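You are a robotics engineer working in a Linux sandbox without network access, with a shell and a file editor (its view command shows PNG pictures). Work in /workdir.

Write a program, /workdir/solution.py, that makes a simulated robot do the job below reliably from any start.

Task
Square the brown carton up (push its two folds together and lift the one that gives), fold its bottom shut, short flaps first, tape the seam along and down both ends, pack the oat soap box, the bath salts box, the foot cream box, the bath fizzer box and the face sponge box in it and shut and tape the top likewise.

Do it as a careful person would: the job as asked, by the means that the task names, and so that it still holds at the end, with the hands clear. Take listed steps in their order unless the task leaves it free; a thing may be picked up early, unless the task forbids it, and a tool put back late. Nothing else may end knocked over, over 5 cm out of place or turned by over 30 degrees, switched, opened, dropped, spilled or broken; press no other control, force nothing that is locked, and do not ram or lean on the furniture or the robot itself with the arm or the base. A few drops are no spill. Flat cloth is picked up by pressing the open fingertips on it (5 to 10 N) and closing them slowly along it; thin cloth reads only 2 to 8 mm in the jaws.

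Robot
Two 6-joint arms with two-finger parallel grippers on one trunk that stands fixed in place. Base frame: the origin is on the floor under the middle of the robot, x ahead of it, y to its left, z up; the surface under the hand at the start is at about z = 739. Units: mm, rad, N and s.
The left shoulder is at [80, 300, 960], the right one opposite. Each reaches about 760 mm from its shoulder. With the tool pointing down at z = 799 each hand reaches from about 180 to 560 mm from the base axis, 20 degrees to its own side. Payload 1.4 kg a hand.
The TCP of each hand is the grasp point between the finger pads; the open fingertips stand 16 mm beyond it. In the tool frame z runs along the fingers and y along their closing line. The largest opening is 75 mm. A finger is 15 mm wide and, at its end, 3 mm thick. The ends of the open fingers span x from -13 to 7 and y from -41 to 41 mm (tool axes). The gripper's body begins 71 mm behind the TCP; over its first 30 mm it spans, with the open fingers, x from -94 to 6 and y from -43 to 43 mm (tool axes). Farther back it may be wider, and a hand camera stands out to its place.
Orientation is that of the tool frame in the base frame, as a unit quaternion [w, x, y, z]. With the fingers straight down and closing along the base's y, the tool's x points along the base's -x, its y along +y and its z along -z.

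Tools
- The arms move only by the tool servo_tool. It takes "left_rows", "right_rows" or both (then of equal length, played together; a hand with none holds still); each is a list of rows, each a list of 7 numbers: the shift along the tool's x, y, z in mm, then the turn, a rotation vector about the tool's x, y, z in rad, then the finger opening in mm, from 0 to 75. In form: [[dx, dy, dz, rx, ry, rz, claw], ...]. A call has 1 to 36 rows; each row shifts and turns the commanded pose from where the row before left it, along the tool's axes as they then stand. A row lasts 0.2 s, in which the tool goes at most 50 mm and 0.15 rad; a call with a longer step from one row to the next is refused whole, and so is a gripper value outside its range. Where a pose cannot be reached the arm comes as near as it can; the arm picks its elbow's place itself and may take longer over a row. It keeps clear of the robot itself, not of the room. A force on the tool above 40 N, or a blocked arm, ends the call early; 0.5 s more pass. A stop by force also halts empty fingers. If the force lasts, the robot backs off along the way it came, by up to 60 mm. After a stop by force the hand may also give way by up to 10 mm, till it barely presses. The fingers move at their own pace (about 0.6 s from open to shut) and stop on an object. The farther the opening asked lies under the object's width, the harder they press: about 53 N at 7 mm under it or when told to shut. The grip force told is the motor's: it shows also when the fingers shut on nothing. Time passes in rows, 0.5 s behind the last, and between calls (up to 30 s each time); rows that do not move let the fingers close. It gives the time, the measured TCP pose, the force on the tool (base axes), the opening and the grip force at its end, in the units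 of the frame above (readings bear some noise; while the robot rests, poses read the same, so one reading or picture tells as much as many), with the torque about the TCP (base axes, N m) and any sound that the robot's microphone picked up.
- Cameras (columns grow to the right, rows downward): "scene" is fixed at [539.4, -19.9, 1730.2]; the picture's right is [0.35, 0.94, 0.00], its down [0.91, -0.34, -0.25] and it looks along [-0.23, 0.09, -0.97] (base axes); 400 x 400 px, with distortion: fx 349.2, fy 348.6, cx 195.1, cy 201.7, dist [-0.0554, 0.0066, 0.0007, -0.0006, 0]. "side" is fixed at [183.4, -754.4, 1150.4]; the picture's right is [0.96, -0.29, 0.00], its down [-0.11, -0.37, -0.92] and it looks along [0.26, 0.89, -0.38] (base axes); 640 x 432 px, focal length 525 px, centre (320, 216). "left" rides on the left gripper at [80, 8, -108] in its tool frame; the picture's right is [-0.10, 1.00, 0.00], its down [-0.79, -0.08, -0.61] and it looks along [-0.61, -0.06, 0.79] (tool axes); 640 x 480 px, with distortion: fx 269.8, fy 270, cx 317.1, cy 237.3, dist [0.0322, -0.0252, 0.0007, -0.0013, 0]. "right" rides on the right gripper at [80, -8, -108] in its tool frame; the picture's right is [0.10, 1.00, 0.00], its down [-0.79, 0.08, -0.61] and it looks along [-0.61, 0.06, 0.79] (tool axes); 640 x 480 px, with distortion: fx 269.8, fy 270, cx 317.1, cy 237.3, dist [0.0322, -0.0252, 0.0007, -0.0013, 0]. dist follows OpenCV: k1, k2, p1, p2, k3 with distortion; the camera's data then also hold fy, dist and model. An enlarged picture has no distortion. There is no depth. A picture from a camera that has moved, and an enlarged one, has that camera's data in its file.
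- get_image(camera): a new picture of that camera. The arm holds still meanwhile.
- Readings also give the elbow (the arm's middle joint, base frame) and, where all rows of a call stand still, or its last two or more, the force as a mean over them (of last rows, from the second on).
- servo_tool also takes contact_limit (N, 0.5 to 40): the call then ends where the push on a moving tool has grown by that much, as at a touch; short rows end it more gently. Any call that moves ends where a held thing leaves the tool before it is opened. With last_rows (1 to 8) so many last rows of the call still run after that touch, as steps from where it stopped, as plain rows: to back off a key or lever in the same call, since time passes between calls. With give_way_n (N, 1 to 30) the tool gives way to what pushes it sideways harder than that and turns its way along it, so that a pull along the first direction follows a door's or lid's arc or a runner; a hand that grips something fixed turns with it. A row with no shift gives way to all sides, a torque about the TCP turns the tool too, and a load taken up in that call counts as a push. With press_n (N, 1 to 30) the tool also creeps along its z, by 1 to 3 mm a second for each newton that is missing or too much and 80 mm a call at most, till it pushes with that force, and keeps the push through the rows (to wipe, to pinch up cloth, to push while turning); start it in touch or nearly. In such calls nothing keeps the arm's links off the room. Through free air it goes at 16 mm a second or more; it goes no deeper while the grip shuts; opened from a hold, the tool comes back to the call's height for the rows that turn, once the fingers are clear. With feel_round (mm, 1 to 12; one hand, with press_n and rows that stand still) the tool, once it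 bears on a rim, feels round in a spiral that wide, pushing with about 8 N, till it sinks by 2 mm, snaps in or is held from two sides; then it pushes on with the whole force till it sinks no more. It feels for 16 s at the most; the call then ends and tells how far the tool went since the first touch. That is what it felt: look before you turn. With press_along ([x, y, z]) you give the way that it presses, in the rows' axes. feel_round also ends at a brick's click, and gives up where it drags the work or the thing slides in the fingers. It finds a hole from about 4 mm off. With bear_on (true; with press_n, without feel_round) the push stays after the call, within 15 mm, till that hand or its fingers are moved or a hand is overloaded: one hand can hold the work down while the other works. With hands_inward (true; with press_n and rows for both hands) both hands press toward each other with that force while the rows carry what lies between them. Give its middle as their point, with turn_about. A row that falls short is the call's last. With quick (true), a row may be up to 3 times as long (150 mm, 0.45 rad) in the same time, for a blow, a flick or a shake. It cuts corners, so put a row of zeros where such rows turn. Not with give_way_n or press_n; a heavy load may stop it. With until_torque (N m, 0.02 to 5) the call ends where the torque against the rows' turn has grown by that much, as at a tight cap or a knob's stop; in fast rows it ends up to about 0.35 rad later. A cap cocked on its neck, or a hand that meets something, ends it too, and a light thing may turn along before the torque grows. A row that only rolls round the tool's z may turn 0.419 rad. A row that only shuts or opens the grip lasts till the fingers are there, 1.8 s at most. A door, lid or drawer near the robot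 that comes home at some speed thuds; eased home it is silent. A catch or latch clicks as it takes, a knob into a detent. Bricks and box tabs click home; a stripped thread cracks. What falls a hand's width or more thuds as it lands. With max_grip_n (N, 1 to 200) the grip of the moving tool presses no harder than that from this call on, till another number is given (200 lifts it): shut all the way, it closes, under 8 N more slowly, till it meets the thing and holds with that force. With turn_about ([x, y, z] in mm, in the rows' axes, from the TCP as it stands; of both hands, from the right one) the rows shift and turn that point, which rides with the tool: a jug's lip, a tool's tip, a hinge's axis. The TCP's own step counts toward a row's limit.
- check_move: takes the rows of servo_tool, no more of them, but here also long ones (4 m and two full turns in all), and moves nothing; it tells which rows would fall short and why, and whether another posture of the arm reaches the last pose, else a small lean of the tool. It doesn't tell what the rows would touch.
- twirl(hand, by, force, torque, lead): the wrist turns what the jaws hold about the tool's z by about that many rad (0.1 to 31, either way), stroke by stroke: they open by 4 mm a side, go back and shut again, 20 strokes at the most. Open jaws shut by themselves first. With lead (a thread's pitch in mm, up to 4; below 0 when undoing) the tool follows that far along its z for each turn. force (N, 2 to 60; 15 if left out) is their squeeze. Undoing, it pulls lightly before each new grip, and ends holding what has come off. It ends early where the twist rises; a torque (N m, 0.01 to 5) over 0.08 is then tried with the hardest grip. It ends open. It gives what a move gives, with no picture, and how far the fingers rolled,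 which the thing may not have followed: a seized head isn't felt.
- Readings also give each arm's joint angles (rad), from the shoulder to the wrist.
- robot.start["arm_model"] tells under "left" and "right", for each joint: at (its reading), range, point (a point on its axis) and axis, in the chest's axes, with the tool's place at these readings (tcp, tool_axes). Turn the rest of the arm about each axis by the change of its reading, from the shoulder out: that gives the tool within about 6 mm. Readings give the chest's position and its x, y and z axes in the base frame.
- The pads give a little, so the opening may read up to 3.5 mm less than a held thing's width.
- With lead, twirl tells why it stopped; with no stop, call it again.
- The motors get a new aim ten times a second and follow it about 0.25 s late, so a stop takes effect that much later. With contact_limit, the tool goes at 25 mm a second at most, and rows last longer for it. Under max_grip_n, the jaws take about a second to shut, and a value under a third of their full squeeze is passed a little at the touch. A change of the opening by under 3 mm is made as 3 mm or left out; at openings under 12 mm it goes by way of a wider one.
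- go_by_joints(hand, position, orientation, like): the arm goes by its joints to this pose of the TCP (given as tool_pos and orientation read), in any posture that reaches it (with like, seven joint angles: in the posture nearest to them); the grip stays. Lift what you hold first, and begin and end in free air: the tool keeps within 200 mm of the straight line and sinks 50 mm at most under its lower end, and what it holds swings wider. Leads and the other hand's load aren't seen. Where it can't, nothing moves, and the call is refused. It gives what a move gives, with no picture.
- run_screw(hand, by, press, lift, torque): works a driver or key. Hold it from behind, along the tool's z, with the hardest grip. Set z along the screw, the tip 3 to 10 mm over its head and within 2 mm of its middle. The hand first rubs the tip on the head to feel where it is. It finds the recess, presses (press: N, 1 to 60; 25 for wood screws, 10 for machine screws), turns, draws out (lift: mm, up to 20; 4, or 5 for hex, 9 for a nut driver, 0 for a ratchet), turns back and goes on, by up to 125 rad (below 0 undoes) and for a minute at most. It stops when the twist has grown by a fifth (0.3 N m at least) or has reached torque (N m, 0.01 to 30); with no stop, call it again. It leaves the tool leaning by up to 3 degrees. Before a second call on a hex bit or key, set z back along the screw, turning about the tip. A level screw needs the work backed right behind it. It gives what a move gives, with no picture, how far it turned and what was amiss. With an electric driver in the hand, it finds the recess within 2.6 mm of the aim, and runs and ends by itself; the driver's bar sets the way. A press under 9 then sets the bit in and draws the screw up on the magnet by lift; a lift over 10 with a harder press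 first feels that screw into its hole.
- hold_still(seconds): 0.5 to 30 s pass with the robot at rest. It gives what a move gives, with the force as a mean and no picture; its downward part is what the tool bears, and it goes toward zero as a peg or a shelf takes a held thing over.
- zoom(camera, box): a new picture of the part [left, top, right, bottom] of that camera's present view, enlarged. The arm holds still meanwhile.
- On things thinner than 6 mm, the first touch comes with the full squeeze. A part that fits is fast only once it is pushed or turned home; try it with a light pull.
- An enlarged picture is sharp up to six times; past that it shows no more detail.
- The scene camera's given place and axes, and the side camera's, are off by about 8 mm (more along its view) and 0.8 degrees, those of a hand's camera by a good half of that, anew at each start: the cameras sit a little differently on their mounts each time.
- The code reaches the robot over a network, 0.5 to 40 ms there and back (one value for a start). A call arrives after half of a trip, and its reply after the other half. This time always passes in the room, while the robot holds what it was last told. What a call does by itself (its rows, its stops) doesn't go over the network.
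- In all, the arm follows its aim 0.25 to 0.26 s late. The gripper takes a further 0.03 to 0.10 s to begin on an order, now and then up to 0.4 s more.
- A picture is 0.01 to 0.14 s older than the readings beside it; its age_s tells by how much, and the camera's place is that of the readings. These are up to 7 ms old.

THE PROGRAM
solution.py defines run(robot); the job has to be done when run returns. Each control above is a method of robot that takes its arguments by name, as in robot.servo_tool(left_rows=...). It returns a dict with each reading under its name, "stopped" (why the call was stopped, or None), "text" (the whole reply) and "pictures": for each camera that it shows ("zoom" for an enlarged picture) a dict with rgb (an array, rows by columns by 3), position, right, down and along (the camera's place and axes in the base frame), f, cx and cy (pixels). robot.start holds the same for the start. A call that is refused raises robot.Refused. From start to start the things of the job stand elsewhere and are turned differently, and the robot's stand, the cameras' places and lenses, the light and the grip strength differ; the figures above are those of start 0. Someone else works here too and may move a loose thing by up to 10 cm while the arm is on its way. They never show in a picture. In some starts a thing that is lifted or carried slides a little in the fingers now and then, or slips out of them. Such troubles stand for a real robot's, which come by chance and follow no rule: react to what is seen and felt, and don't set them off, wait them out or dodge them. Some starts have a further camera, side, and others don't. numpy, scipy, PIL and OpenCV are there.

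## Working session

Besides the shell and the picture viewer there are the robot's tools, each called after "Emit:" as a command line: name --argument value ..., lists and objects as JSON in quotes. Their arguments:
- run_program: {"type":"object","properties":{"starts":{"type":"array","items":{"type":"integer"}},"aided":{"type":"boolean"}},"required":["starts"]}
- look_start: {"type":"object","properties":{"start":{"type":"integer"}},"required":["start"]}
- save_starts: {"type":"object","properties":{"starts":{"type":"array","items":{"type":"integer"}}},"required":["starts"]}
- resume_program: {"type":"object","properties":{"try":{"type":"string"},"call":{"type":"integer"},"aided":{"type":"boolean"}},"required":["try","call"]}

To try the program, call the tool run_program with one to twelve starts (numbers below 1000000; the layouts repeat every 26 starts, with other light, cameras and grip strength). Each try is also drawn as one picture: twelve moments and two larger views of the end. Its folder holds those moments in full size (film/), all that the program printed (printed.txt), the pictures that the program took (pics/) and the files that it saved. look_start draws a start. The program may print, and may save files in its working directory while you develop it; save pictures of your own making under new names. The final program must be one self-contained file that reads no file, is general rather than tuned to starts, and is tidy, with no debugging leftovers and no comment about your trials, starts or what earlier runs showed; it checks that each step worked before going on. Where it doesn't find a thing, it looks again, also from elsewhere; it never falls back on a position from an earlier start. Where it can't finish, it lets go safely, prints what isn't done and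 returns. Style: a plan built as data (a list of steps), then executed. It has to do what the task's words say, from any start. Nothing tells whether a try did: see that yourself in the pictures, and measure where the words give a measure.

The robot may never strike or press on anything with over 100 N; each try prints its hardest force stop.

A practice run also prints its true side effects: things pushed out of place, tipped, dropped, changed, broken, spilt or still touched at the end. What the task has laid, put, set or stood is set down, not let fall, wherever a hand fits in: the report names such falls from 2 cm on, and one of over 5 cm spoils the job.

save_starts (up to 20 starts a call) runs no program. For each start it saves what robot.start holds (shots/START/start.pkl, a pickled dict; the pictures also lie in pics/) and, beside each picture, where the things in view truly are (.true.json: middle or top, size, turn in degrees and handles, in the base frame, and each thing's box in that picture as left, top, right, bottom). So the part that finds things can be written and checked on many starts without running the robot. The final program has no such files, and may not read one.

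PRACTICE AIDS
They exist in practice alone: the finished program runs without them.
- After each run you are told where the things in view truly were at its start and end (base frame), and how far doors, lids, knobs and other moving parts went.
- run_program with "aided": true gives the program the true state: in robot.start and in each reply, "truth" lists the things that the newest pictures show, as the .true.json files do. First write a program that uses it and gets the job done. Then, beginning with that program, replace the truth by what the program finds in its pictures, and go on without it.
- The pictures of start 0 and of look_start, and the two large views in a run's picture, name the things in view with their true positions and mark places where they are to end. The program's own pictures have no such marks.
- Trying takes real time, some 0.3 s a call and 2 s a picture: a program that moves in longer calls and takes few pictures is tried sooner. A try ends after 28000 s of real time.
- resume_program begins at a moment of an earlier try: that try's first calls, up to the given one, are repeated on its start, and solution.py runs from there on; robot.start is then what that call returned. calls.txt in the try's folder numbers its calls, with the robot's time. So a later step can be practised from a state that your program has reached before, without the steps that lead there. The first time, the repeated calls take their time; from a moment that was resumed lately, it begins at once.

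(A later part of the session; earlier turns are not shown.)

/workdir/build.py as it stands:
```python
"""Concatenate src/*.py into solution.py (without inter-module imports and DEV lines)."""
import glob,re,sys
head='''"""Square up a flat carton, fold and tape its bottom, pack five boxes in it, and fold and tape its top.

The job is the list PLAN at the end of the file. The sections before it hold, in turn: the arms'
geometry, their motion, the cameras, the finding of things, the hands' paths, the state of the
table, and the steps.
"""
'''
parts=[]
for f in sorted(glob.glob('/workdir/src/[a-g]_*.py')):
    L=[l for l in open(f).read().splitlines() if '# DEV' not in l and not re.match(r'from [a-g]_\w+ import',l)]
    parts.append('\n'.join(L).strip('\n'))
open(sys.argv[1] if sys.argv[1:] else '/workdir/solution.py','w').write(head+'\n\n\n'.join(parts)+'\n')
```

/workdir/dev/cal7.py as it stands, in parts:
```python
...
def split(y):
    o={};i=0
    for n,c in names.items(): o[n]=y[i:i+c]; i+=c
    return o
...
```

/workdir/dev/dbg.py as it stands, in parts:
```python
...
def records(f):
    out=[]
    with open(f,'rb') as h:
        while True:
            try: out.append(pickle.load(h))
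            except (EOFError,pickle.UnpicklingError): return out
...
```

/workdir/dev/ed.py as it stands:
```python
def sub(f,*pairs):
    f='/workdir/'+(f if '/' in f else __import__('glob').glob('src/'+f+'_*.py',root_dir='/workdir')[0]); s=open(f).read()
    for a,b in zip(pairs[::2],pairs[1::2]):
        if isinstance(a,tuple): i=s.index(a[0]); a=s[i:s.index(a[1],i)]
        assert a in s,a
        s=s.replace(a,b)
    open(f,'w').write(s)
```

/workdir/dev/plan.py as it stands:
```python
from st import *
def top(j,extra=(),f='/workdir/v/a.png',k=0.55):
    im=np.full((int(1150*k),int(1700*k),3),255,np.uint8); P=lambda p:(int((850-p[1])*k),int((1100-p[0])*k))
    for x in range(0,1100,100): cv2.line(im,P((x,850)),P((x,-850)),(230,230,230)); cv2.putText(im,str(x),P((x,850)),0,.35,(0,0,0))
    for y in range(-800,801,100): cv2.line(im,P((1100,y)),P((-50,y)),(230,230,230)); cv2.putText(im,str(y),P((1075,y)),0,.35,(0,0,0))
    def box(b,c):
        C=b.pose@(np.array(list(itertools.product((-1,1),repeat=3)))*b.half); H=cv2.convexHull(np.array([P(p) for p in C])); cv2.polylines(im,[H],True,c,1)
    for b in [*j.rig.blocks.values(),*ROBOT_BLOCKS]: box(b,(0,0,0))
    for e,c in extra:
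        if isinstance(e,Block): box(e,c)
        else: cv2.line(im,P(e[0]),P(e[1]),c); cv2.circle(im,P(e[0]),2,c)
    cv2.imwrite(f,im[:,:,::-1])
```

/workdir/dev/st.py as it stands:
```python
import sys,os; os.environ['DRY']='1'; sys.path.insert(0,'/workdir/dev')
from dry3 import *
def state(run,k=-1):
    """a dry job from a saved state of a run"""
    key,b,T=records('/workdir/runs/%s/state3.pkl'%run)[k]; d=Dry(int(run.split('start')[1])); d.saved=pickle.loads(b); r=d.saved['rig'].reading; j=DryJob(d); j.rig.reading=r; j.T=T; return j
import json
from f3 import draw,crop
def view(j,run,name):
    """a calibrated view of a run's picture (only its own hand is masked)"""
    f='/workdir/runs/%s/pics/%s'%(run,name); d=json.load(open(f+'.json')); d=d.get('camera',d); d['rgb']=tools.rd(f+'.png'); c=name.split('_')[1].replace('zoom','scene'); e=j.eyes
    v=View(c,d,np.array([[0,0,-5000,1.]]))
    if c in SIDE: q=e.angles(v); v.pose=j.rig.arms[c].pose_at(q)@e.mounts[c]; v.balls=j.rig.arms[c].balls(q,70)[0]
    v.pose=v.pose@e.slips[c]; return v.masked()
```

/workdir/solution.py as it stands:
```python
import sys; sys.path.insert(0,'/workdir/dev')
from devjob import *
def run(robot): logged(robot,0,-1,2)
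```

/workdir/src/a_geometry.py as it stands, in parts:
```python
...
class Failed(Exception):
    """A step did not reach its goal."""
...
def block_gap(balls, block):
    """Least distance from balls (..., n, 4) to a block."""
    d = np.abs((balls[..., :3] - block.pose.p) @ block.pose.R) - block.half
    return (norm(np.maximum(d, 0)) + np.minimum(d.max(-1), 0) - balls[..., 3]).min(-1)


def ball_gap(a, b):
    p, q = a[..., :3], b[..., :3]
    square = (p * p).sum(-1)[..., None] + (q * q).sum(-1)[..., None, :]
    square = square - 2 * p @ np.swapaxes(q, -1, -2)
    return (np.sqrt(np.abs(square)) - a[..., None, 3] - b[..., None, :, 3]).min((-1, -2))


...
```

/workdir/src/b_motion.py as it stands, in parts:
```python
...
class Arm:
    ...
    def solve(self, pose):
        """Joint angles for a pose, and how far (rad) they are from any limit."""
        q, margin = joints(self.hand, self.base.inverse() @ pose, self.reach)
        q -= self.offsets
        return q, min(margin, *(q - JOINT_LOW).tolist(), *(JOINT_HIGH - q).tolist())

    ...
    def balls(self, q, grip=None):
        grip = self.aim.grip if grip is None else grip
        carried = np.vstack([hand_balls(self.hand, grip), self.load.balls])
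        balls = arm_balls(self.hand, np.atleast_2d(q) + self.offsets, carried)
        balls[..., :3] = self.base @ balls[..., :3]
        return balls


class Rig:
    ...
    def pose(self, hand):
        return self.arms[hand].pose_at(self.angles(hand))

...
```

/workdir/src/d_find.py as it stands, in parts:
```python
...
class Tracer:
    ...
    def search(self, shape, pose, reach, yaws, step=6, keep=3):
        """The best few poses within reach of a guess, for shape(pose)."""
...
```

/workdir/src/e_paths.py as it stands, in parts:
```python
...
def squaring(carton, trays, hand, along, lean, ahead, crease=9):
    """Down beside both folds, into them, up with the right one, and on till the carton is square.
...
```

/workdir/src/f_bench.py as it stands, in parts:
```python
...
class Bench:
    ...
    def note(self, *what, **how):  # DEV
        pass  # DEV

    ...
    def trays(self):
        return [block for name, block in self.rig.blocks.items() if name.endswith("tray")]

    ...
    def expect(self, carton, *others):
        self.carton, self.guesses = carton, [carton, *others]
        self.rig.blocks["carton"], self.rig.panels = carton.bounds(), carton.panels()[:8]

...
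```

View /workdir/v/a.png

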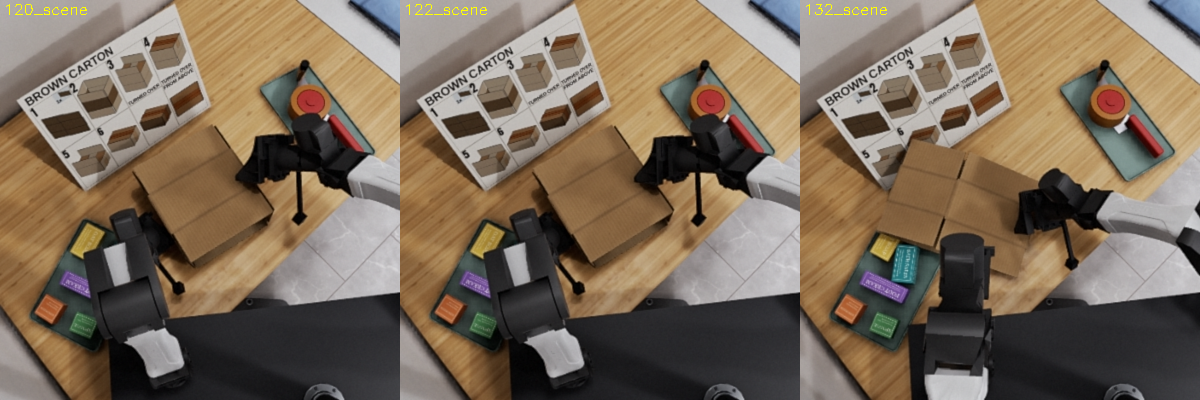

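Emit:
resume_program --try "131_start114" --call 93 --aided true

```text
start 114: the program ran to its end; ended at 241 s after 39 calls; force stops 1, the hardest at 40 N; side effects: none; picture: runs/132_start114/film.png
truly, at the start (base frame, mm): brown carton middle [402.0, 141.0, 747.0], turned -28.0 degrees; oat soap box middle [367.0, 489.0, 769.0], turned 147.0 degrees; brown carton inside top [381.0, 102.0, 824.0], turned -28.0 degrees; bath salts box middle [319.0, 413.0, 772.0], turned 152.0 degrees; foot cream box middle [259.0, 502.0, 769.0], turned 61.0 degrees; bath fizzer box middle [215.0, 583.0, 773.0], turned 55.0 degrees; face sponge box middle [169.0, 505.0, 768.0], turned 64.0 degrees; gift tray middle [271.0, 495.0, 752.0], turned 59.0 degrees; brown carton left bottom flap middle [331.0, 83.0, 754.0], turned to 0.0 degrees (shut 90.0, open 0.0); brown carton front bottom flap middle [360.0, 63.0, 747.0], turned to 0.0 degrees (shut 90.0, open 0.0); brown carton left wall middle [371.0, 158.0, 754.0], turned to 2.0 degrees (shut 90.0, open 0.0); brown carton back bottom flap middle [493.0, -7.0, 756.0], turned to 0.0 degrees (shut 90.0, open 0.0); brown carton right bottom flap middle [525.0, -20.0, 750.0], turned to -0.0 degrees (shut 90.0, open 0.0); brown carton back wall middle [534.0, 71.0, 756.0], turned to 178.0 degrees (shut 90.0, open 0.0); brown carton left top flap middle [410.0, 233.0, 754.0], turned to 0.0 degrees (shut 90.0, open 0.0); brown carton front top flap middle [443.0, 220.0, 747.0], turned to 0.0 degrees (shut 90.0, open 0.0)
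truly, at the end (base frame, mm): brown carton middle [429.0, 195.0, 747.0], turned -65.0 degrees; oat soap box middle [367.0, 489.0, 769.0], turned 147.0 degrees; brown carton inside top [389.0, 176.0, 824.0], turned -65.0 degrees; bath salts box middle [319.0, 413.0, 772.0], turned 152.0 degrees; foot cream box middle [259.0, 502.0, 769.0], turned 61.0 degrees; bath fizzer box middle [215.0, 583.0, 773.0], turned 55.0 degrees; face sponge box middle [169.0, 505.0, 768.0], turned 64.0 degrees; brown carton left wall middle [388.0, 283.0, 823.0], turned to 78.8 degrees (shut 90.0, open 0.0); brown carton right wall middle [483.0, 80.0, 823.0], turned to 78.8 degrees (shut 90.0, open 0.0); brown carton left bottom flap middle [311.0, 246.0, 823.0], turned to 1.1 degrees (shut 90.0, open 0.0); brown carton right bottom flap middle [406.0, 44.0, 822.0], turned to 0.0 degrees (shut 90.0, open 0.0); brown carton back wall middle [442.0, 169.0, 898.0], turned to 101.2 degrees (shut 90.0, open 0.0); brown carton left top flap middle [465.0, 319.0, 823.0], turned to -0.0 degrees (shut 90.0, open 0.0); brown carton right top flap middle [560.0, 117.0, 822.0], turned to 0.0 degrees (shut 90.0, open 0.0); brown carton back bottom flap middle [361.0, 131.0, 898.0], turned to 0.0 degrees (shut 90.0, open 0.0); brown carton back top flap middle [522.0, 206.0, 898.0], turned to 0.0 degrees (shut 90.0, open 0.0)
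truly, parts that move: brown carton left bottom flap turns from 90 (shut) to 0 (open) degrees: 0 at the start, 0 to 2.1 on the way, 1.1 at the end; brown carton front bottom flap turns from 90 (shut) to 0 (open) degrees: 0 at the start, 0 to 1.5 on the way, 1.1 at the end; brown carton left wall turns from 90 (shut) to 0 (open) degrees: 2 at the start, 2 to 135 on the way, 78.8 at the end; brown carton back bottom flap turns from 90 (shut) to 0 (open) degrees: 0 at the start, 0 to 0 on the way, 0 at the end; brown carton right bottom flap turns from 90 (shut) to 0 (open) degrees: -0 at the start, -0 to -0 on the way, 0 at the end; brown carton back wall turns from 90 (shut) to 0 (open) degrees: 178 at the start, 45 to 178 on the way, 101.2 at the end; brown carton left top flap turns from 90 (shut) to 0 (open) degrees: 0 at the start, 0 to 0 on the way, -0 at the end; brown carton front top flap turns from 90 (shut) to 0 (open) degrees: 0 at the start, 0 to 0 on the way, 0 at the end
[2] the fingers have slipped off the carton's corner
[2] stopped in row 9 (left hand): the force on the tool passed its limit a
[2] STOPPED
last step 2
```

```bash
cd /workdir; R=$(ls -t runs | head -1); echo $R; cut -c1-140 runs/$R/log.txt | head -30
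```

```text
132_start114
== 2 square the carton up (194 s, #1)
  squaring 0.39 (-16 30 0.2) 
  squaring 0.32 (-10 42 0.6) 
#6 square L e[ 2 -7  3] F[0 2 1] w0 R e[-5  3  1] F[ 2 -1  2] w56 c[436 191 825] az115 w0 th96.8 
  span  230 
#8 span L e[ 2 -6  3] F[-1  4  1] w0 R e[-2 -6 -8] F[ 2 -2 12] w61 c[436 192 824] az115 w0 th98.2 lb2
#10 off L e[-1 -1 -1] F[ 2  0 -1] w0 R e[-11   2  -9] F[ 1  1 12] w62 c[431 196 824] az115 w1 th102.5 lb1
#12 up L e[ 0 -1 -1] F[ 0  0 -1] w0 R e[-11   2  -9] F[ 1  0 12] w62 c[431 196 824] az115 w1 th102.5 lb1
#16 over L e[ 0  0 -1] F[ 0  1 -1] w0 R e[-11   2  -9] F[ 1  1 12] w62 c[431 196 824] az115 w1 th102.6 fb2
#18 over L e[ 0  0 -1] F[0 0 0] w0 R e[-27 -17 -42] F[ 1 -2 11] w61 c[414 205 802] az114 w0 th135.0 fb1
square the carton up: the fingers have slipped off the carton's corner
  tips [ 164.1 -205.    80.2] [-50.2 -14.1  -6.6] [714, 382]
#19 L e[ 0  0 -1] F[0 0 0] w0 R e[-27 -17 -42] F[ 1 -2 11] w61 c[414 205 802] az114 w0 th135.0 fb1
   saw carton 438,186 az115 sk15.4 f2,0,2,-1 q47,49,31,26,31,24 | err 2,5,-5 a0.6 sk11.2 f1,1,0,0
  squaring 0.26 (0 30 0.4) 
  squaring 0.18 (-10 36 0.6) 
  >> stopped in row 9 (left hand): the force on the tool passed its limit at 40 N (the readings are from after the stop); the commanded pose
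square the carton up: stopped in row 9 (left hand): the force on the tool passed its limit at 40 N (the readings are from after the stop); t
  tips [154.7  70.1 -42.9] [-124.2  -75.   -41.6] [714, 363, 312, 133]
#34 L e[0 0 0] F[1 0 2] w0 R e[0 0 0] F[0 0 0] w56 c[435 182 823] az115 w0 th78.8 lb1
STOPPED
```

```bash
cd /workdir/dev && cat > e1.py <<'E'
from ed import sub
sub('g','''        self.note("off", snap=None)  # DEV
''','','''        self.note("up", snap=None)  # DEV
''','',
'''        for aim in onward["right"][:4]:
''','''        for aim in (bends := onward["right"][:4]):
''','''rig.lag("right", aim)[2] > 30:
                raise Failed("the fingers have slipped off''','''rig.lag("right", bends[-1])[2] > 32:
                raise Failed("the fingers have slipped off''')
E
python3 e1.py; cd ..; grep -h -A9 "^def st(" dev/*.py | cut -c1-260; python3 - <<'E'
import glob,re,numpy as np
Z=[]
for f in sorted(glob.glob('runs/1[0-3]*_start*/log.txt')):
    t=open(f).read(); m=re.search(r'#\d+ over .*R e\[(.*?)\].*\n.*saw carton \S+ \S+ sk(\S+)',t)
    if m: Z.append([*map(float,m[1].split()),float(m[2])])
Z=np.array(Z); print(np.sort(Z[:,2])[:8],np.sort(Z[:,2])[-4:],np.sort(Z[:,3])[[0,1,2,-6,-5,-4,-3,-2,-1]])
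E
cd dev; cat > t7.py <<'E'
from plan import *
j=state('132_start114',-1); rig=j.rig
V=records('/workdir/runs/132_start114/views.pkl'); c=V[-1][3]; j.expect(c)
P=squaring(c,j.trays(),'left',0,30,0.4); why(rig,{'left':P[:3]}); print(V[-1][6]['left'].p,[a.pose.p.round() for a in P[:2]])
a=rig.arms['left']; b=a.balls(a.solve(V[-1][6]['left'])[0],0)
print({k:round(block_gap(b,B)[0]) for k,B in [*enumerate(ROBOT_BLOCKS),*rig.blocks.items()]}, ball_gap(b,rig.arms['right'].balls(rig.arms['right'].solve(V[-1][6]['right'])[0])))
E
python3 t7.py; grep "stopped in row 9" ../runs/132_start114/log.txt | head -1 | cut -c130-520
```

```text
def st(rig,n='',hands=SIDE):
    if DRY: return
    T=rig.robot.T; o=[n]
    for h in hands: o.append('%s e%s F%s w%.0f'%(h[0].upper(),np.round(rig.pose(h)@rig.arms[h].load.contact-rig.arms[h].aim.pose@rig.arms[h].load.contact).astype(int),np.round(rig.force(h)).astype(int),rig.width(h)))
    try:
        c,R,th,_=_carton(T); o.append('c%s az%d w%d th%.1f'%(np.round(c).astype(int),heading(-R[:,0]),np.degrees(np.arcsin(np.clip(R[2,1],-1,1))),th))
    except Exception: pass
    o.append(' '.join('%s%d'%(''.join(x[0] for x in k.replace('back','kack').split()[:2]),round(T[k]['now'])) for k in sorted(T,key=lambda k:k.split()[::-1]) if 'flap' in k and abs(T[k]['now'])>1))
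    print(*o,flush=True)
def snap(rig,n,hands=SIDE,at=None,span=450):
[-36. -13. -10. -10.  -9.  -9.  -8.  -8.] [-2. -2. -1.  0.] [-2.8 -2.7 -2.6 -0.   0.1  0.5  0.7  0.9  0.9]
    left 0.66:j2 0.57:j2 0.60:j2
[ 236.3  282.6 1040. ] [array([371., 310., 830.]), array([372., 307., 760.])]
{0: 76, 1: 215, 'table': 234, 'leaflet': 432, 'wall': 78, 'tape gun': 565, 'handle': 614, 'tape tray': 543, 'gift tray': 286, 'oat soap box': 322, 'bath salts box': 266, 'foot cream box': 289, 'bath fizzer box': 349, 'face sponge box': 283, 'carton': 135} [220.7]
manded pose is now the measured one
```

```bash
cd /workdir && grep -n "slipped off the carton" -B25 -A12 src/g_job.py | head -120
```

```text
355-            self.expect(*self.guesses)
356-            self.rig.withdraw()
357-            self.see_carton()
358-        if self.carton.is_flat:
359-            raise Failed("the carton has fallen flat again")
360-
361-    def square(self):
362-        rig, flat = self.rig, self.carton.flat
363-        paths = self.reach_folds()
364-        self.follow(paths, 2, speed=10)
365-        self.note("square", snap=None)  # DEV
366-        onward = overbending(flat, rig.pose("right"))
367-        self.follow(onward, 0, 1, speed=6, rest=1)
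368-        self.note("span", option=norm(rig.pose("right") @ TIP - rig.pose("left") @ TIP), snap=None)  # DEV
369-        if self.span() > 265:
370-            rig.move({h: [aim._replace(force=0.3 * aim.force) for aim in path[:5:-1]] for h, path in paths.items()}, 8)
371-            raise Failed("the carton has not come square between the hands")
372-        self.expect(*self.guesses[::-1])
373-        rig.shift("left", flat.R @ (-20, 0, 20))
374-        rig.shift("left", flat.R @ (-10, 0, 50))
375-        rig.park("left")
376-        for aim in (bends := onward["right"][:4]):
377-            rig.move({"right": aim}, 10)
378-            self.note("over", snap=None)  # DEV
379-            if rig.lag("right", bends[-1])[2] > 32:
380:                raise Failed("the fingers have slipped off the carton's corner")
381-        rig.wait(10)
382-        self.follow(onward, 4, speed=12)
383-        self.see_carton()
384-        if not -20 < self.carton.skew < 7:
385-            raise Failed("the carton does not stay square")
386-
387-    def stand(self, needs=short_foldings):
388-        """Stand the lying carton at a place where the hands can do what is needed next."""
389-        if self.carton.is_upright:
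390-            return
391-        self.bring(lambda carton: [reachings(carton)], enough=-0.02)
392-        first = self.carton
```

```bash
cd /workdir && diff -ru old/src130 src | head -300
```

```text
Binary files old/src130/__pycache__/a_geometry.cpython-313.pyc and src/__pycache__/a_geometry.cpython-313.pyc differ
Binary files old/src130/__pycache__/c_vision.cpython-313.pyc and src/__pycache__/c_vision.cpython-313.pyc differ
Binary files old/src130/__pycache__/d_find.cpython-313.pyc and src/__pycache__/d_find.cpython-313.pyc differ
Binary files old/src130/__pycache__/e_paths.cpython-313.pyc and src/__pycache__/e_paths.cpython-313.pyc differ
Binary files old/src130/__pycache__/f_bench.cpython-313.pyc and src/__pycache__/f_bench.cpython-313.pyc differ
Binary files old/src130/__pycache__/g_job.cpython-313.pyc and src/__pycache__/g_job.cpython-313.pyc differ
diff -ru old/src130/c_vision.py src/c_vision.py
--- old/src130/c_vision.py	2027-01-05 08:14:34.582797045 +0000
+++ src/c_vision.py	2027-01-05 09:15:53.390716591 +0000
@@ -155,14 +155,14 @@
         view.pose = view.pose @ self.slips[camera]
         return view.masked()
 
-    def peer(self, hand, target, distance, slants=(0, 35), near=()):
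-        """Point a hand's camera at a target, if possible at a slant from the vertical within a range."""
+    def peer(self, hand, target, distance, slants=(0, 35), near=(), normal=UP, aside=0):
+        """Point a hand's camera at or beside a target, if possible within a range of slants from its normal."""
         mount = self.mounts[hand]
 
         def over(R, least, most):
-            sight = R @ mount.R @ unit((0, -0.35, 1))
+            sight = R @ mount.R @ unit((aside, -0.35, 1))
             place = target - sight * distance - R @ mount.p
-            if cos(most) <= -sight[2] <= cos(least) and place[0] > 190:
+            if cos(most) <= -sight @ normal <= cos(least) and place[0] > 190:
                 return {hand: [Aim(Pose(place, R), 75, ZERO, near)]}
 
         for limits in (slants, (0, 65)):
diff -ru old/src130/d_find.py src/d_find.py
--- old/src130/d_find.py	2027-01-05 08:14:34.582815855 +0000
+++ src/d_find.py	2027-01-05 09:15:53.391589201 +0000
@@ -430,16 +430,17 @@
     return carton, tracer.support((refined(carton, 3) if wide else carton).panels()).mean()
 
 
-def bare_spots(views, carton):
+def bare_spots(sightings):
     """The number of places along the seam and down both ends that are seen to have no tape.
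 
+    A sighting is a view with the carton as found in it.
     The tape is redder than the card beside it, or brighter where it glares.
     """
     seam = [(x, 0, 2) for x in range(-100, 101, 20)] + [(x, 0, -z) for x in (-114, 114) for z in (16, 30)]
-    normals = np.array([UP if z > 0 else np.sign(x) * EX for x, _, z in seam]) @ carton.pose.R.T
-    points = carton.top @ (np.array(seam)[:, None] + np.outer((-12, 12, -45, 45), EY))
     contrasts = np.full(len(seam), np.nan)
-    for view in views:
+    for view, carton in sightings:
+        normals = np.array([UP if z > 0 else np.sign(x) * EX for x, _, z in seam]) @ carton.pose.R.T
+        points = carton.top @ (np.array(seam)[:, None] + np.outer((-12, 12, -45, 45), EY))
         colours = sample(cv2.blur(tones(view, 10), (3, 3)), view.pixels(points))
         red, _, blue = (colours[:, :2] - colours[:, 2:].mean(1, keepdims=True)).T
         shown = view.sees(points).all(1) & ((unit(view.pose.p - points[:, 0]) * normals).sum(1) > 0.35)
diff -ru old/src130/g_job.py src/g_job.py
--- old/src130/g_job.py	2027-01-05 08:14:34.582872535 +0000
+++ src/g_job.py	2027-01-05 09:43:14.813727415 +0000
@@ -373,8 +373,11 @@
         rig.shift("left", flat.R @ (-20, 0, 20))
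         rig.shift("left", flat.R @ (-10, 0, 50))
         rig.park("left")
-        self.follow(onward, 1, 4, speed=10)
-        self.note("over", snap=None)  # DEV
+        for aim in (bends := onward["right"][:4]):
+            rig.move({"right": aim}, 10)
+            self.note("over", snap=None)  # DEV
+            if rig.lag("right", bends[-1])[2] > 32:
+                raise Failed("the fingers have slipped off the carton's corner")
         rig.wait(10)
         self.follow(onward, 4, speed=12)
         self.see_carton()
@@ -563,13 +566,24 @@
         self.note("cut", option=rig.sounds[heard:], snap=None)  # DEV
         rig.move({"left": steady["left"][1::-1]}, 12)
         self.set_down("right", self.gun)
+        self.check_tape()
+        self.expect(self.carton._replace(flaps=(90,) * 4))
+
+    def check_tape(self):
+        """Look at the seam and its near end, and then round the corner at its far end."""
         views = self.eyes.watch(self.carton.pose.p)
         self.see_carton(views)
-        bare = bare_spots(views, self.carton)
+        sightings, top = [(view, self.carton) for view in views], self.carton.top
+        self.eyes.peer("right", top @ vec(-114, 0, -25), 190, (0, 58), normal=-top.R[:, 0], aside=0.6)
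+        view = self.eyes.look("right")
+        carton, support = find_carton(Tracer([view]), self.carton, NEAR)
+        self.note("end", views=[view], option=(support, carton.pose.p - self.carton.pose.p))  # DEV
+        if support > 0.48:
+            sightings.append((view, carton))
+        bare = bare_spots(sightings)
         self.note("tape", option=100 * bare_spots.contrasts)  # DEV
         if bare:
             raise Failed("the tape is missing in %d places" % bare)
-        self.expect(self.carton._replace(flaps=(90,) * 4))
 
     # ------------------------------------------------------------ packing
 
```

```bash
cd /workdir && sed -i 's/bends\[-1\])\[2\] > 32:/bends[-1])[2] > 45:/' src/g_job.py && python3 build.py && awk 'length>120' solution.py | head; python3 -c "import solution; print('ok')"; grep -n "DEV\|\.note(\|contrasts = \|bare_spots.contrasts" solution.py | head; wc -l solution.py; cp solution.py old/solution133.py; rm -rf old/src133; cp -r src old/src133; grep -n "def bare_spots" -A22 solution.py; grep -n "def lag" -A8 solution.py; grep -n "def follow" -A14 solution.py
```

```text
ok
1246:    contrasts = np.full(len(seam), np.nan)
2522 solution.py
1239:def bare_spots(sightings):
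1240-    """The number of places along the seam and down both ends that are seen to have no tape.
1241-
1242-    A sighting is a view with the carton as found in it.
1243-    The tape is redder than the card beside it, or brighter where it glares.
1244-    """
1245-    seam = [(x, 0, 2) for x in range(-100, 101, 20)] + [(x, 0, -z) for x in (-114, 114) for z in (16, 30)]
1246-    contrasts = np.full(len(seam), np.nan)
1247-    for view, carton in sightings:
1248-        normals = np.array([UP if z > 0 else np.sign(x) * EX for x, _, z in seam]) @ carton.pose.R.T
1249-        points = carton.top @ (np.array(seam)[:, None] + np.outer((-12, 12, -45, 45), EY))
1250-        colours = sample(cv2.blur(tones(view, 10), (3, 3)), view.pixels(points))
1251-        red, _, blue = (colours[:, :2] - colours[:, 2:].mean(1, keepdims=True)).T
1252-        shown = view.sees(points).all(1) & ((unit(view.pose.p - points[:, 0]) * normals).sum(1) > 0.35)
1253-        contrasts[shown] = np.fmax(contrasts, np.maximum(red - blue, red).min(0))[shown]
1254-    return (contrasts < 0.1).sum()
1255-
1256-
1257-# ---------------------------------------------------------------- paths of the hands
1258-# Each function gives {hand: [aims]}; the first aim of a path is clear of the work.
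1259-
1260-
1261-def tip_aim(frame, point, R, grip=0, force=ZERO, near=()):
406:    def lag(self, hand, aim):
407-        contact = self.arms[hand].load.contact
408-        return aim.pose @ contact - self.pose(hand) @ contact
409-
410-    def steer(self, hand, path, speed, limit=28):
411-        """Follow a path aim by aim, making up for where the soft arm comes to rest; gives the last lag."""
412-        trim = ZERO
413-        for aim in path:
414-            self.move({hand: aim._replace(pose=aim.pose + trim)}, speed, rest=1)
1926:    def follow(self, paths, first=1, last=None, **options):
1927-        self.rig.move({h: path[first:last] for h, path in paths.items()}, **options)
1928-
1929-    def let_go(self):
1930-        """Bring the hands clear, and put what they hold back where it lay."""
1931-        self.rig.withdraw()
1932-        for h, arm in self.rig.arms.items():
1933-            if arm.load.weight:
1934-                self.set_down(h, self.place(arm.load.names[0]))
1935-        self.rig.park()
1936-
1937-    # ------------------------------------------------------------ moving things
1938-
1939-    def carry(self, both, options, states):
1940-        """Lead the carton between two fingertips; on the way it may come to be in any of some states."""
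```

Emit:
run_program --starts '[212,213,214,215,216,217,218,219,220,221,222,223]'

```text
start 212: the program ran to its end; ended at 2003 s after 1038 calls; force stops 0; side effects: none; picture: runs/133_start212/film.png
truly, at the start (base frame, mm): brown carton middle [322.0, -82.0, 750.0], turned -93.0 degrees; oat soap box middle [433.0, 145.0, 771.0], turned 3.0 degrees; brown carton inside top [278.0, -79.0, 826.0], turned -93.0 degrees; bath salts box middle [427.0, 235.0, 774.0], turned 8.0 degrees; foot cream box middle [527.0, 199.0, 771.0], turned -83.0 degrees; bath fizzer box middle [611.0, 160.0, 775.0], turned -89.0 degrees; face sponge box middle [601.0, 250.0, 770.0], turned -80.0 degrees; brown carton left wall middle [324.0, -47.0, 756.0], turned to 2.0 degrees (shut 90.0, open 0.0); brown carton front bottom flap middle [233.0, -77.0, 750.0], turned to 0.0 degrees (shut 90.0, open 0.0); brown carton back wall middle [313.0, -232.0, 759.0], turned to 178.0 degrees (shut 90.0, open 0.0); brown carton left bottom flap middle [239.0, -42.0, 756.0], turned to 0.0 degrees (shut 90.0, open 0.0); brown carton front top flap middle [411.0, -87.0, 750.0], turned to 0.0 degrees (shut 90.0, open 0.0); brown carton left top flap middle [409.0, -52.0, 756.0], turned to 0.0 degrees (shut 90.0, open 0.0); brown carton back bottom flap middle [224.0, -226.0, 759.0], turned to 0.0 degrees (shut 90.0, open 0.0); brown carton back top flap middle [402.0, -237.0, 759.0], turned to 0.0 degrees (shut 90.0, open 0.0); brown carton right wall middle [311.0, -267.0, 752.0], turned to 2.0 degrees (shut 90.0, open 0.0)
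truly, at the end (base frame, mm): brown carton middle [475.0, 55.0, 800.0], turned -19.0 degrees; oat soap box middle [433.0, -64.0, 771.0], turned -19.0 degrees; brown carton inside top [450.0, -18.0, 756.0], turned -19.0 degrees; bath salts box middle [465.0, 29.0, 774.0], turned -19.0 degrees; foot cream box middle [451.0, -18.0, 771.0], turned 161.0 degrees; bath fizzer box middle [437.0, -54.0, 807.0], turned 71.0 degrees; face sponge box middle [461.0, 17.0, 808.0], turned -19.0 degrees; red tape gun middle [258.0, -516.0, 784.0], turned -17.0 degrees; brown carton back top flap middle [438.0, -55.0, 851.0], turned to 90.3 degrees (shut 90.0, open 0.0); brown carton back wall middle [426.0, -91.0, 800.0], turned to 90.4 degrees (shut 90.0, open 0.0); brown carton left top flap middle [381.0, 6.0, 847.0], turned to 90.0 degrees (shut 90.0, open 0.0); brown carton left wall middle [345.0, 18.0, 800.0], turned to 89.6 degrees (shut 90.0, open 0.0); tape tray middle [263.0, -522.0, 754.0], turned -110.0 degrees; brown carton front top flap middle [463.0, 18.0, 851.0], turned to 90.3 degrees (shut 90.0, open 0.0); gift tray middle [513.0, 198.0, 754.0], turned -85.0 degrees; brown carton right top flap middle [520.0, -42.0, 847.0], turned to 90.0 degrees (shut 90.0, open 0.0)
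truly, parts that move: brown carton left wall turns from 90 (shut) to 0 (open) degrees: 2 at the start, 2 to 135 on the way, 89.6 at the end; brown carton front bottom flap turns from 90 (shut) to 0 (open) degrees: 0 at the start, 0 to 90.3 on the way, 90 at the end; brown carton back wall turns from 90 (shut) to 0 (open) degrees: 178 at the start, 45 to 178 on the way, 90.4 at the end; brown carton left bottom flap turns from 90 (shut) to 0 (open) degrees: 0 at the start, 0 to 143.4 on the way, 89.7 at the end; brown carton front top flap turns from 90 (shut) to 0 (open) degrees: 0 at the start, -1.7 to 90.3 on the way, 90.3 at the end; brown carton left top flap turns from 90 (shut) to 0 (open) degrees: 0 at the start, 0 to 145.4 on the way, 90 at the end; brown carton back bottom flap turns from 90 (shut) to 0 (open) degrees: 0 at the start, -2.9 to 90.3 on the way, 90 at the end; brown carton back top flap turns from 90 (shut) to 0 (open) degrees: 0 at the start, -1.5 to 90.3 on the way, 90.3 at the end
tape the top seam along and down both ends: the arms have no room for holding the flaps
tape the top seam along and down both ends: the arms have no room for holding the flaps

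start 213: the program ran to its end; ended at 1758 s after 965 calls; force stops 0; side effects: none; picture: runs/133_start213/film.png
truly, at the start (base frame, mm): oat soap box middle [619.0, 340.0, 764.0], turned 129.0 degrees; brown carton inside top [428.0, 60.0, 820.0], turned -86.0 degrees; bath salts box middle [550.0, 282.0, 767.0], turned 134.0 degrees; foot cream box middle [520.0, 385.0, 764.0], turned 43.0 degrees; bath fizzer box middle [502.0, 476.0, 768.0], turned 37.0 degrees; face sponge box middle [436.0, 415.0, 763.0], turned 46.0 degrees; brown carton front bottom flap middle [383.0, 56.0, 743.0], turned to 0.0 degrees (shut 90.0, open 0.0); brown carton left bottom flap middle [385.0, 92.0, 749.0], turned to 0.0 degrees (shut 90.0, open 0.0); brown carton back bottom flap middle [394.0, -93.0, 752.0], turned to 0.0 degrees (shut 90.0, open 0.0); brown carton right bottom flap middle [401.0, -128.0, 745.0], turned to -0.0 degrees (shut 90.0, open 0.0); brown carton left wall middle [469.0, 98.0, 749.0], turned to 2.0 degrees (shut 90.0, open 0.0); brown carton back wall middle [483.0, -86.0, 752.0], turned to 178.0 degrees (shut 90.0, open 0.0); brown carton right wall middle [486.0, -122.0, 745.0], turned to 2.0 degrees (shut 90.0, open 0.0); gift tray middle [529.0, 375.0, 748.0], turned 41.0 degrees; brown carton left top flap middle [554.0, 104.0, 749.0], turned to 0.0 degrees (shut 90.0, open 0.0); brown carton front top flap middle [561.0, 70.0, 743.0], turned to 0.0 degrees (shut 90.0, open 0.0)
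truly, at the end (base frame, mm): brown carton middle [477.0, -86.0, 793.0], turned 146.0 degrees; oat soap box middle [488.0, -60.0, 764.0], turned -34.0 degrees; brown carton inside top [519.0, -22.0, 749.0], turned 146.0 degrees; bath salts box middle [545.0, 21.0, 767.0], turned -34.0 degrees; foot cream box middle [516.0, -19.0, 764.0], turned 146.0 degrees; bath fizzer box middle [503.0, -46.0, 800.0], turned -123.0 degrees; face sponge box middle [537.0, 12.0, 801.0], turned -31.0 degrees; brown carton right wall middle [425.0, 41.0, 793.0], turned to 89.1 degrees (shut 90.0, open 0.0); brown carton right top flap middle [457.0, 20.0, 840.0], turned to 90.2 degrees (shut 90.0, open 0.0); brown carton front top flap middle [498.0, -54.0, 844.0], turned to 90.3 degrees (shut 90.0, open 0.0); gift tray middle [529.0, 377.0, 748.0], turned 41.0 degrees; red tape gun middle [572.0, -315.0, 777.0], turned 2.0 degrees
truly, parts that move: brown carton front bottom flap turns from 90 (shut) to 0 (open) degrees: 0 at the start, 0 to 90.3 on the way, 90 at the end; brown carton left bottom flap turns from 90 (shut) to 0 (open) degrees: 0 at the start, 0 to 143.4 on the way, 89.7 at the end; brown carton back bottom flap turns from 90 (shut) to 0 (open) degrees: 0 at the start, -1.9 to 90.3 on the way, 90 at the end; brown carton right bottom flap turns from 90 (shut) to 0 (open) degrees: -0 at the start, -0 to 145.6 on the way, 89.7 at the end; brown carton left wall turns from 90 (shut) to 0 (open) degrees: 2 at the start, 2 to 135 on the way, 89.1 at the end; brown carton back wall turns from 90 (shut) to 0 (open) degrees: 178 at the start, 45 to 178 on the way, 90.9 at the end; brown carton right wall turns from 90 (shut) to 0 (open) degrees: 2 at the start, 2 to 135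 on the way, 89.1 at the end; brown carton left top flap turns from 90 (shut) to 0 (open) degrees: 0 at the start, -1.7 to 145.9 on the way, 90.2 at the end

start 214: the program ran to its end; ended at 2023 s after 1077 calls; force stops 0; side effects: none; picture: runs/133_start214/film.png
truly, at the start (base frame, mm): brown carton middle [359.0, -161.0, 740.0], turned -129.0 degrees; oat soap box middle [443.0, 56.0, 762.0], turned -26.0 degrees; brown carton inside top [324.0, -132.0, 817.0], turned -129.0 degrees; bath salts box middle [481.0, 138.0, 765.0], turned -21.0 degrees; foot cream box middle [552.0, 58.0, 762.0], turned -112.0 degrees; bath fizzer box middle [607.0, -17.0, 766.0], turned -118.0 degrees; face sponge box middle [641.0, 67.0, 761.0], turned -109.0 degrees; brown carton left bottom flap middle [315.0, -80.0, 747.0], turned to 0.0 degrees (shut 90.0, open 0.0); brown carton front bottom flap middle [290.0, -104.0, 740.0], turned to 0.0 degrees (shut 90.0, open 0.0); brown carton left wall middle [381.0, -133.0, 747.0], turned to 2.0 degrees (shut 90.0, open 0.0); brown carton back bottom flap middle [195.0, -220.0, 750.0], turned to 0.0 degrees (shut 90.0, open 0.0); brown carton back wall middle [264.0, -277.0, 750.0], turned to 178.0 degrees (shut 90.0, open 0.0); brown carton left top flap middle [447.0, -187.0, 747.0], turned to 0.0 degrees (shut 90.0, open 0.0); brown carton front top flap middle [427.0, -217.0, 740.0], turned to 0.0 degrees (shut 90.0, open 0.0); brown carton right bottom flap middle [176.0, -250.0, 743.0], turned to -0.0 degrees (shut 90.0, open 0.0); brown carton right wall middle [241.0, -304.0, 743.0], turned to 2.0 degrees (shut 90.0, open 0.0)
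truly, at the end (base frame, mm): brown carton middle [512.0, -193.0, 791.0], turned -61.0 degrees; oat soap box middle [402.0, -255.0, 762.0], turned 119.0 degrees; brown carton inside top [445.0, -231.0, 746.0], turned -61.0 degrees; bath salts box middle [489.0, -207.0, 765.0], turned -61.0 degrees; foot cream box middle [445.0, -232.0, 762.0], turned 120.0 degrees; bath fizzer box middle [428.0, -245.0, 798.0], turned 29.0 degrees; face sponge box middle [480.0, -215.0, 799.0], turned 119.0 degrees; brown carton back top flap middle [411.0, -250.0, 842.0], turned to 90.2 degrees (shut 90.0, open 0.0); brown carton back wall middle [378.0, -269.0, 791.0], turned to 90.0 degrees (shut 90.0, open 0.0); brown carton left top flap middle [409.0, -167.0, 838.0], turned to 90.0 degrees (shut 90.0, open 0.0); brown carton right top flap middle [481.0, -295.0, 838.0], turned to 90.0 degrees (shut 90.0, open 0.0); brown carton front top flap middle [479.0, -212.0, 842.0], turned to 90.3 degrees (shut 90.0, open 0.0); brown carton left wall middle [390.0, -134.0, 791.0], turned to 90.0 degrees (shut 90.0, open 0.0); brown carton back bottom flap middle [411.0, -250.0, 740.0], turned to 90.0 degrees (shut 90.0, open 0.0); brown carton left bottom flap middle [409.0, -167.0, 744.0], turned to 89.7 degrees (shut 90.0, open 0.0); brown carton right wall middle [500.0, -328.0, 791.0], turned to 90.0 degrees (shut 90.0, open 0.0)
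truly, parts that move: brown carton left bottom flap turns from 90 (shut) to 0 (open) degrees: 0 at the start, 0 to 145 on the way, 89.7 at the end; brown carton front bottom flap turns from 90 (shut) to 0 (open) degrees: 0 at the start, -0.2 to 90.3 on the way, 90 at the end; brown carton left wall turns from 90 (shut) to 0 (open) degrees: 2 at the start, 2 to 135 on the way, 90 at the end; brown carton back bottom flap turns from 90 (shut) to 0 (open) degrees: 0 at the start, -1.8 to 90.3 on the way, 90 at the end; brown carton back wall turns from 90 (shut) to 0 (open) degrees: 178 at the start, 45 to 178 on the way, 90 at the end; brown carton left top flap turns from 90 (shut) to 0 (open) degrees: 0 at the start, 0 to 143.3 on the way, 90 at the end; brown carton front top flap turns from 90 (shut) to 0 (open) degrees: 0 at the start, -1.6 to 90.3 on the way, 90.3 at the end; brown carton right bottom flap turns from 90 (shut) to 0 (open) degrees: -0 at the start, -0 to 143.5 on the way, 89.7 at the end
tape the top seam along and down both ends: the tape is missing in 2 places

start 215: the program ran to its end; ended at 1650 s after 880 calls; force stops 0; side effects: none; picture: runs/133_start215/film.png
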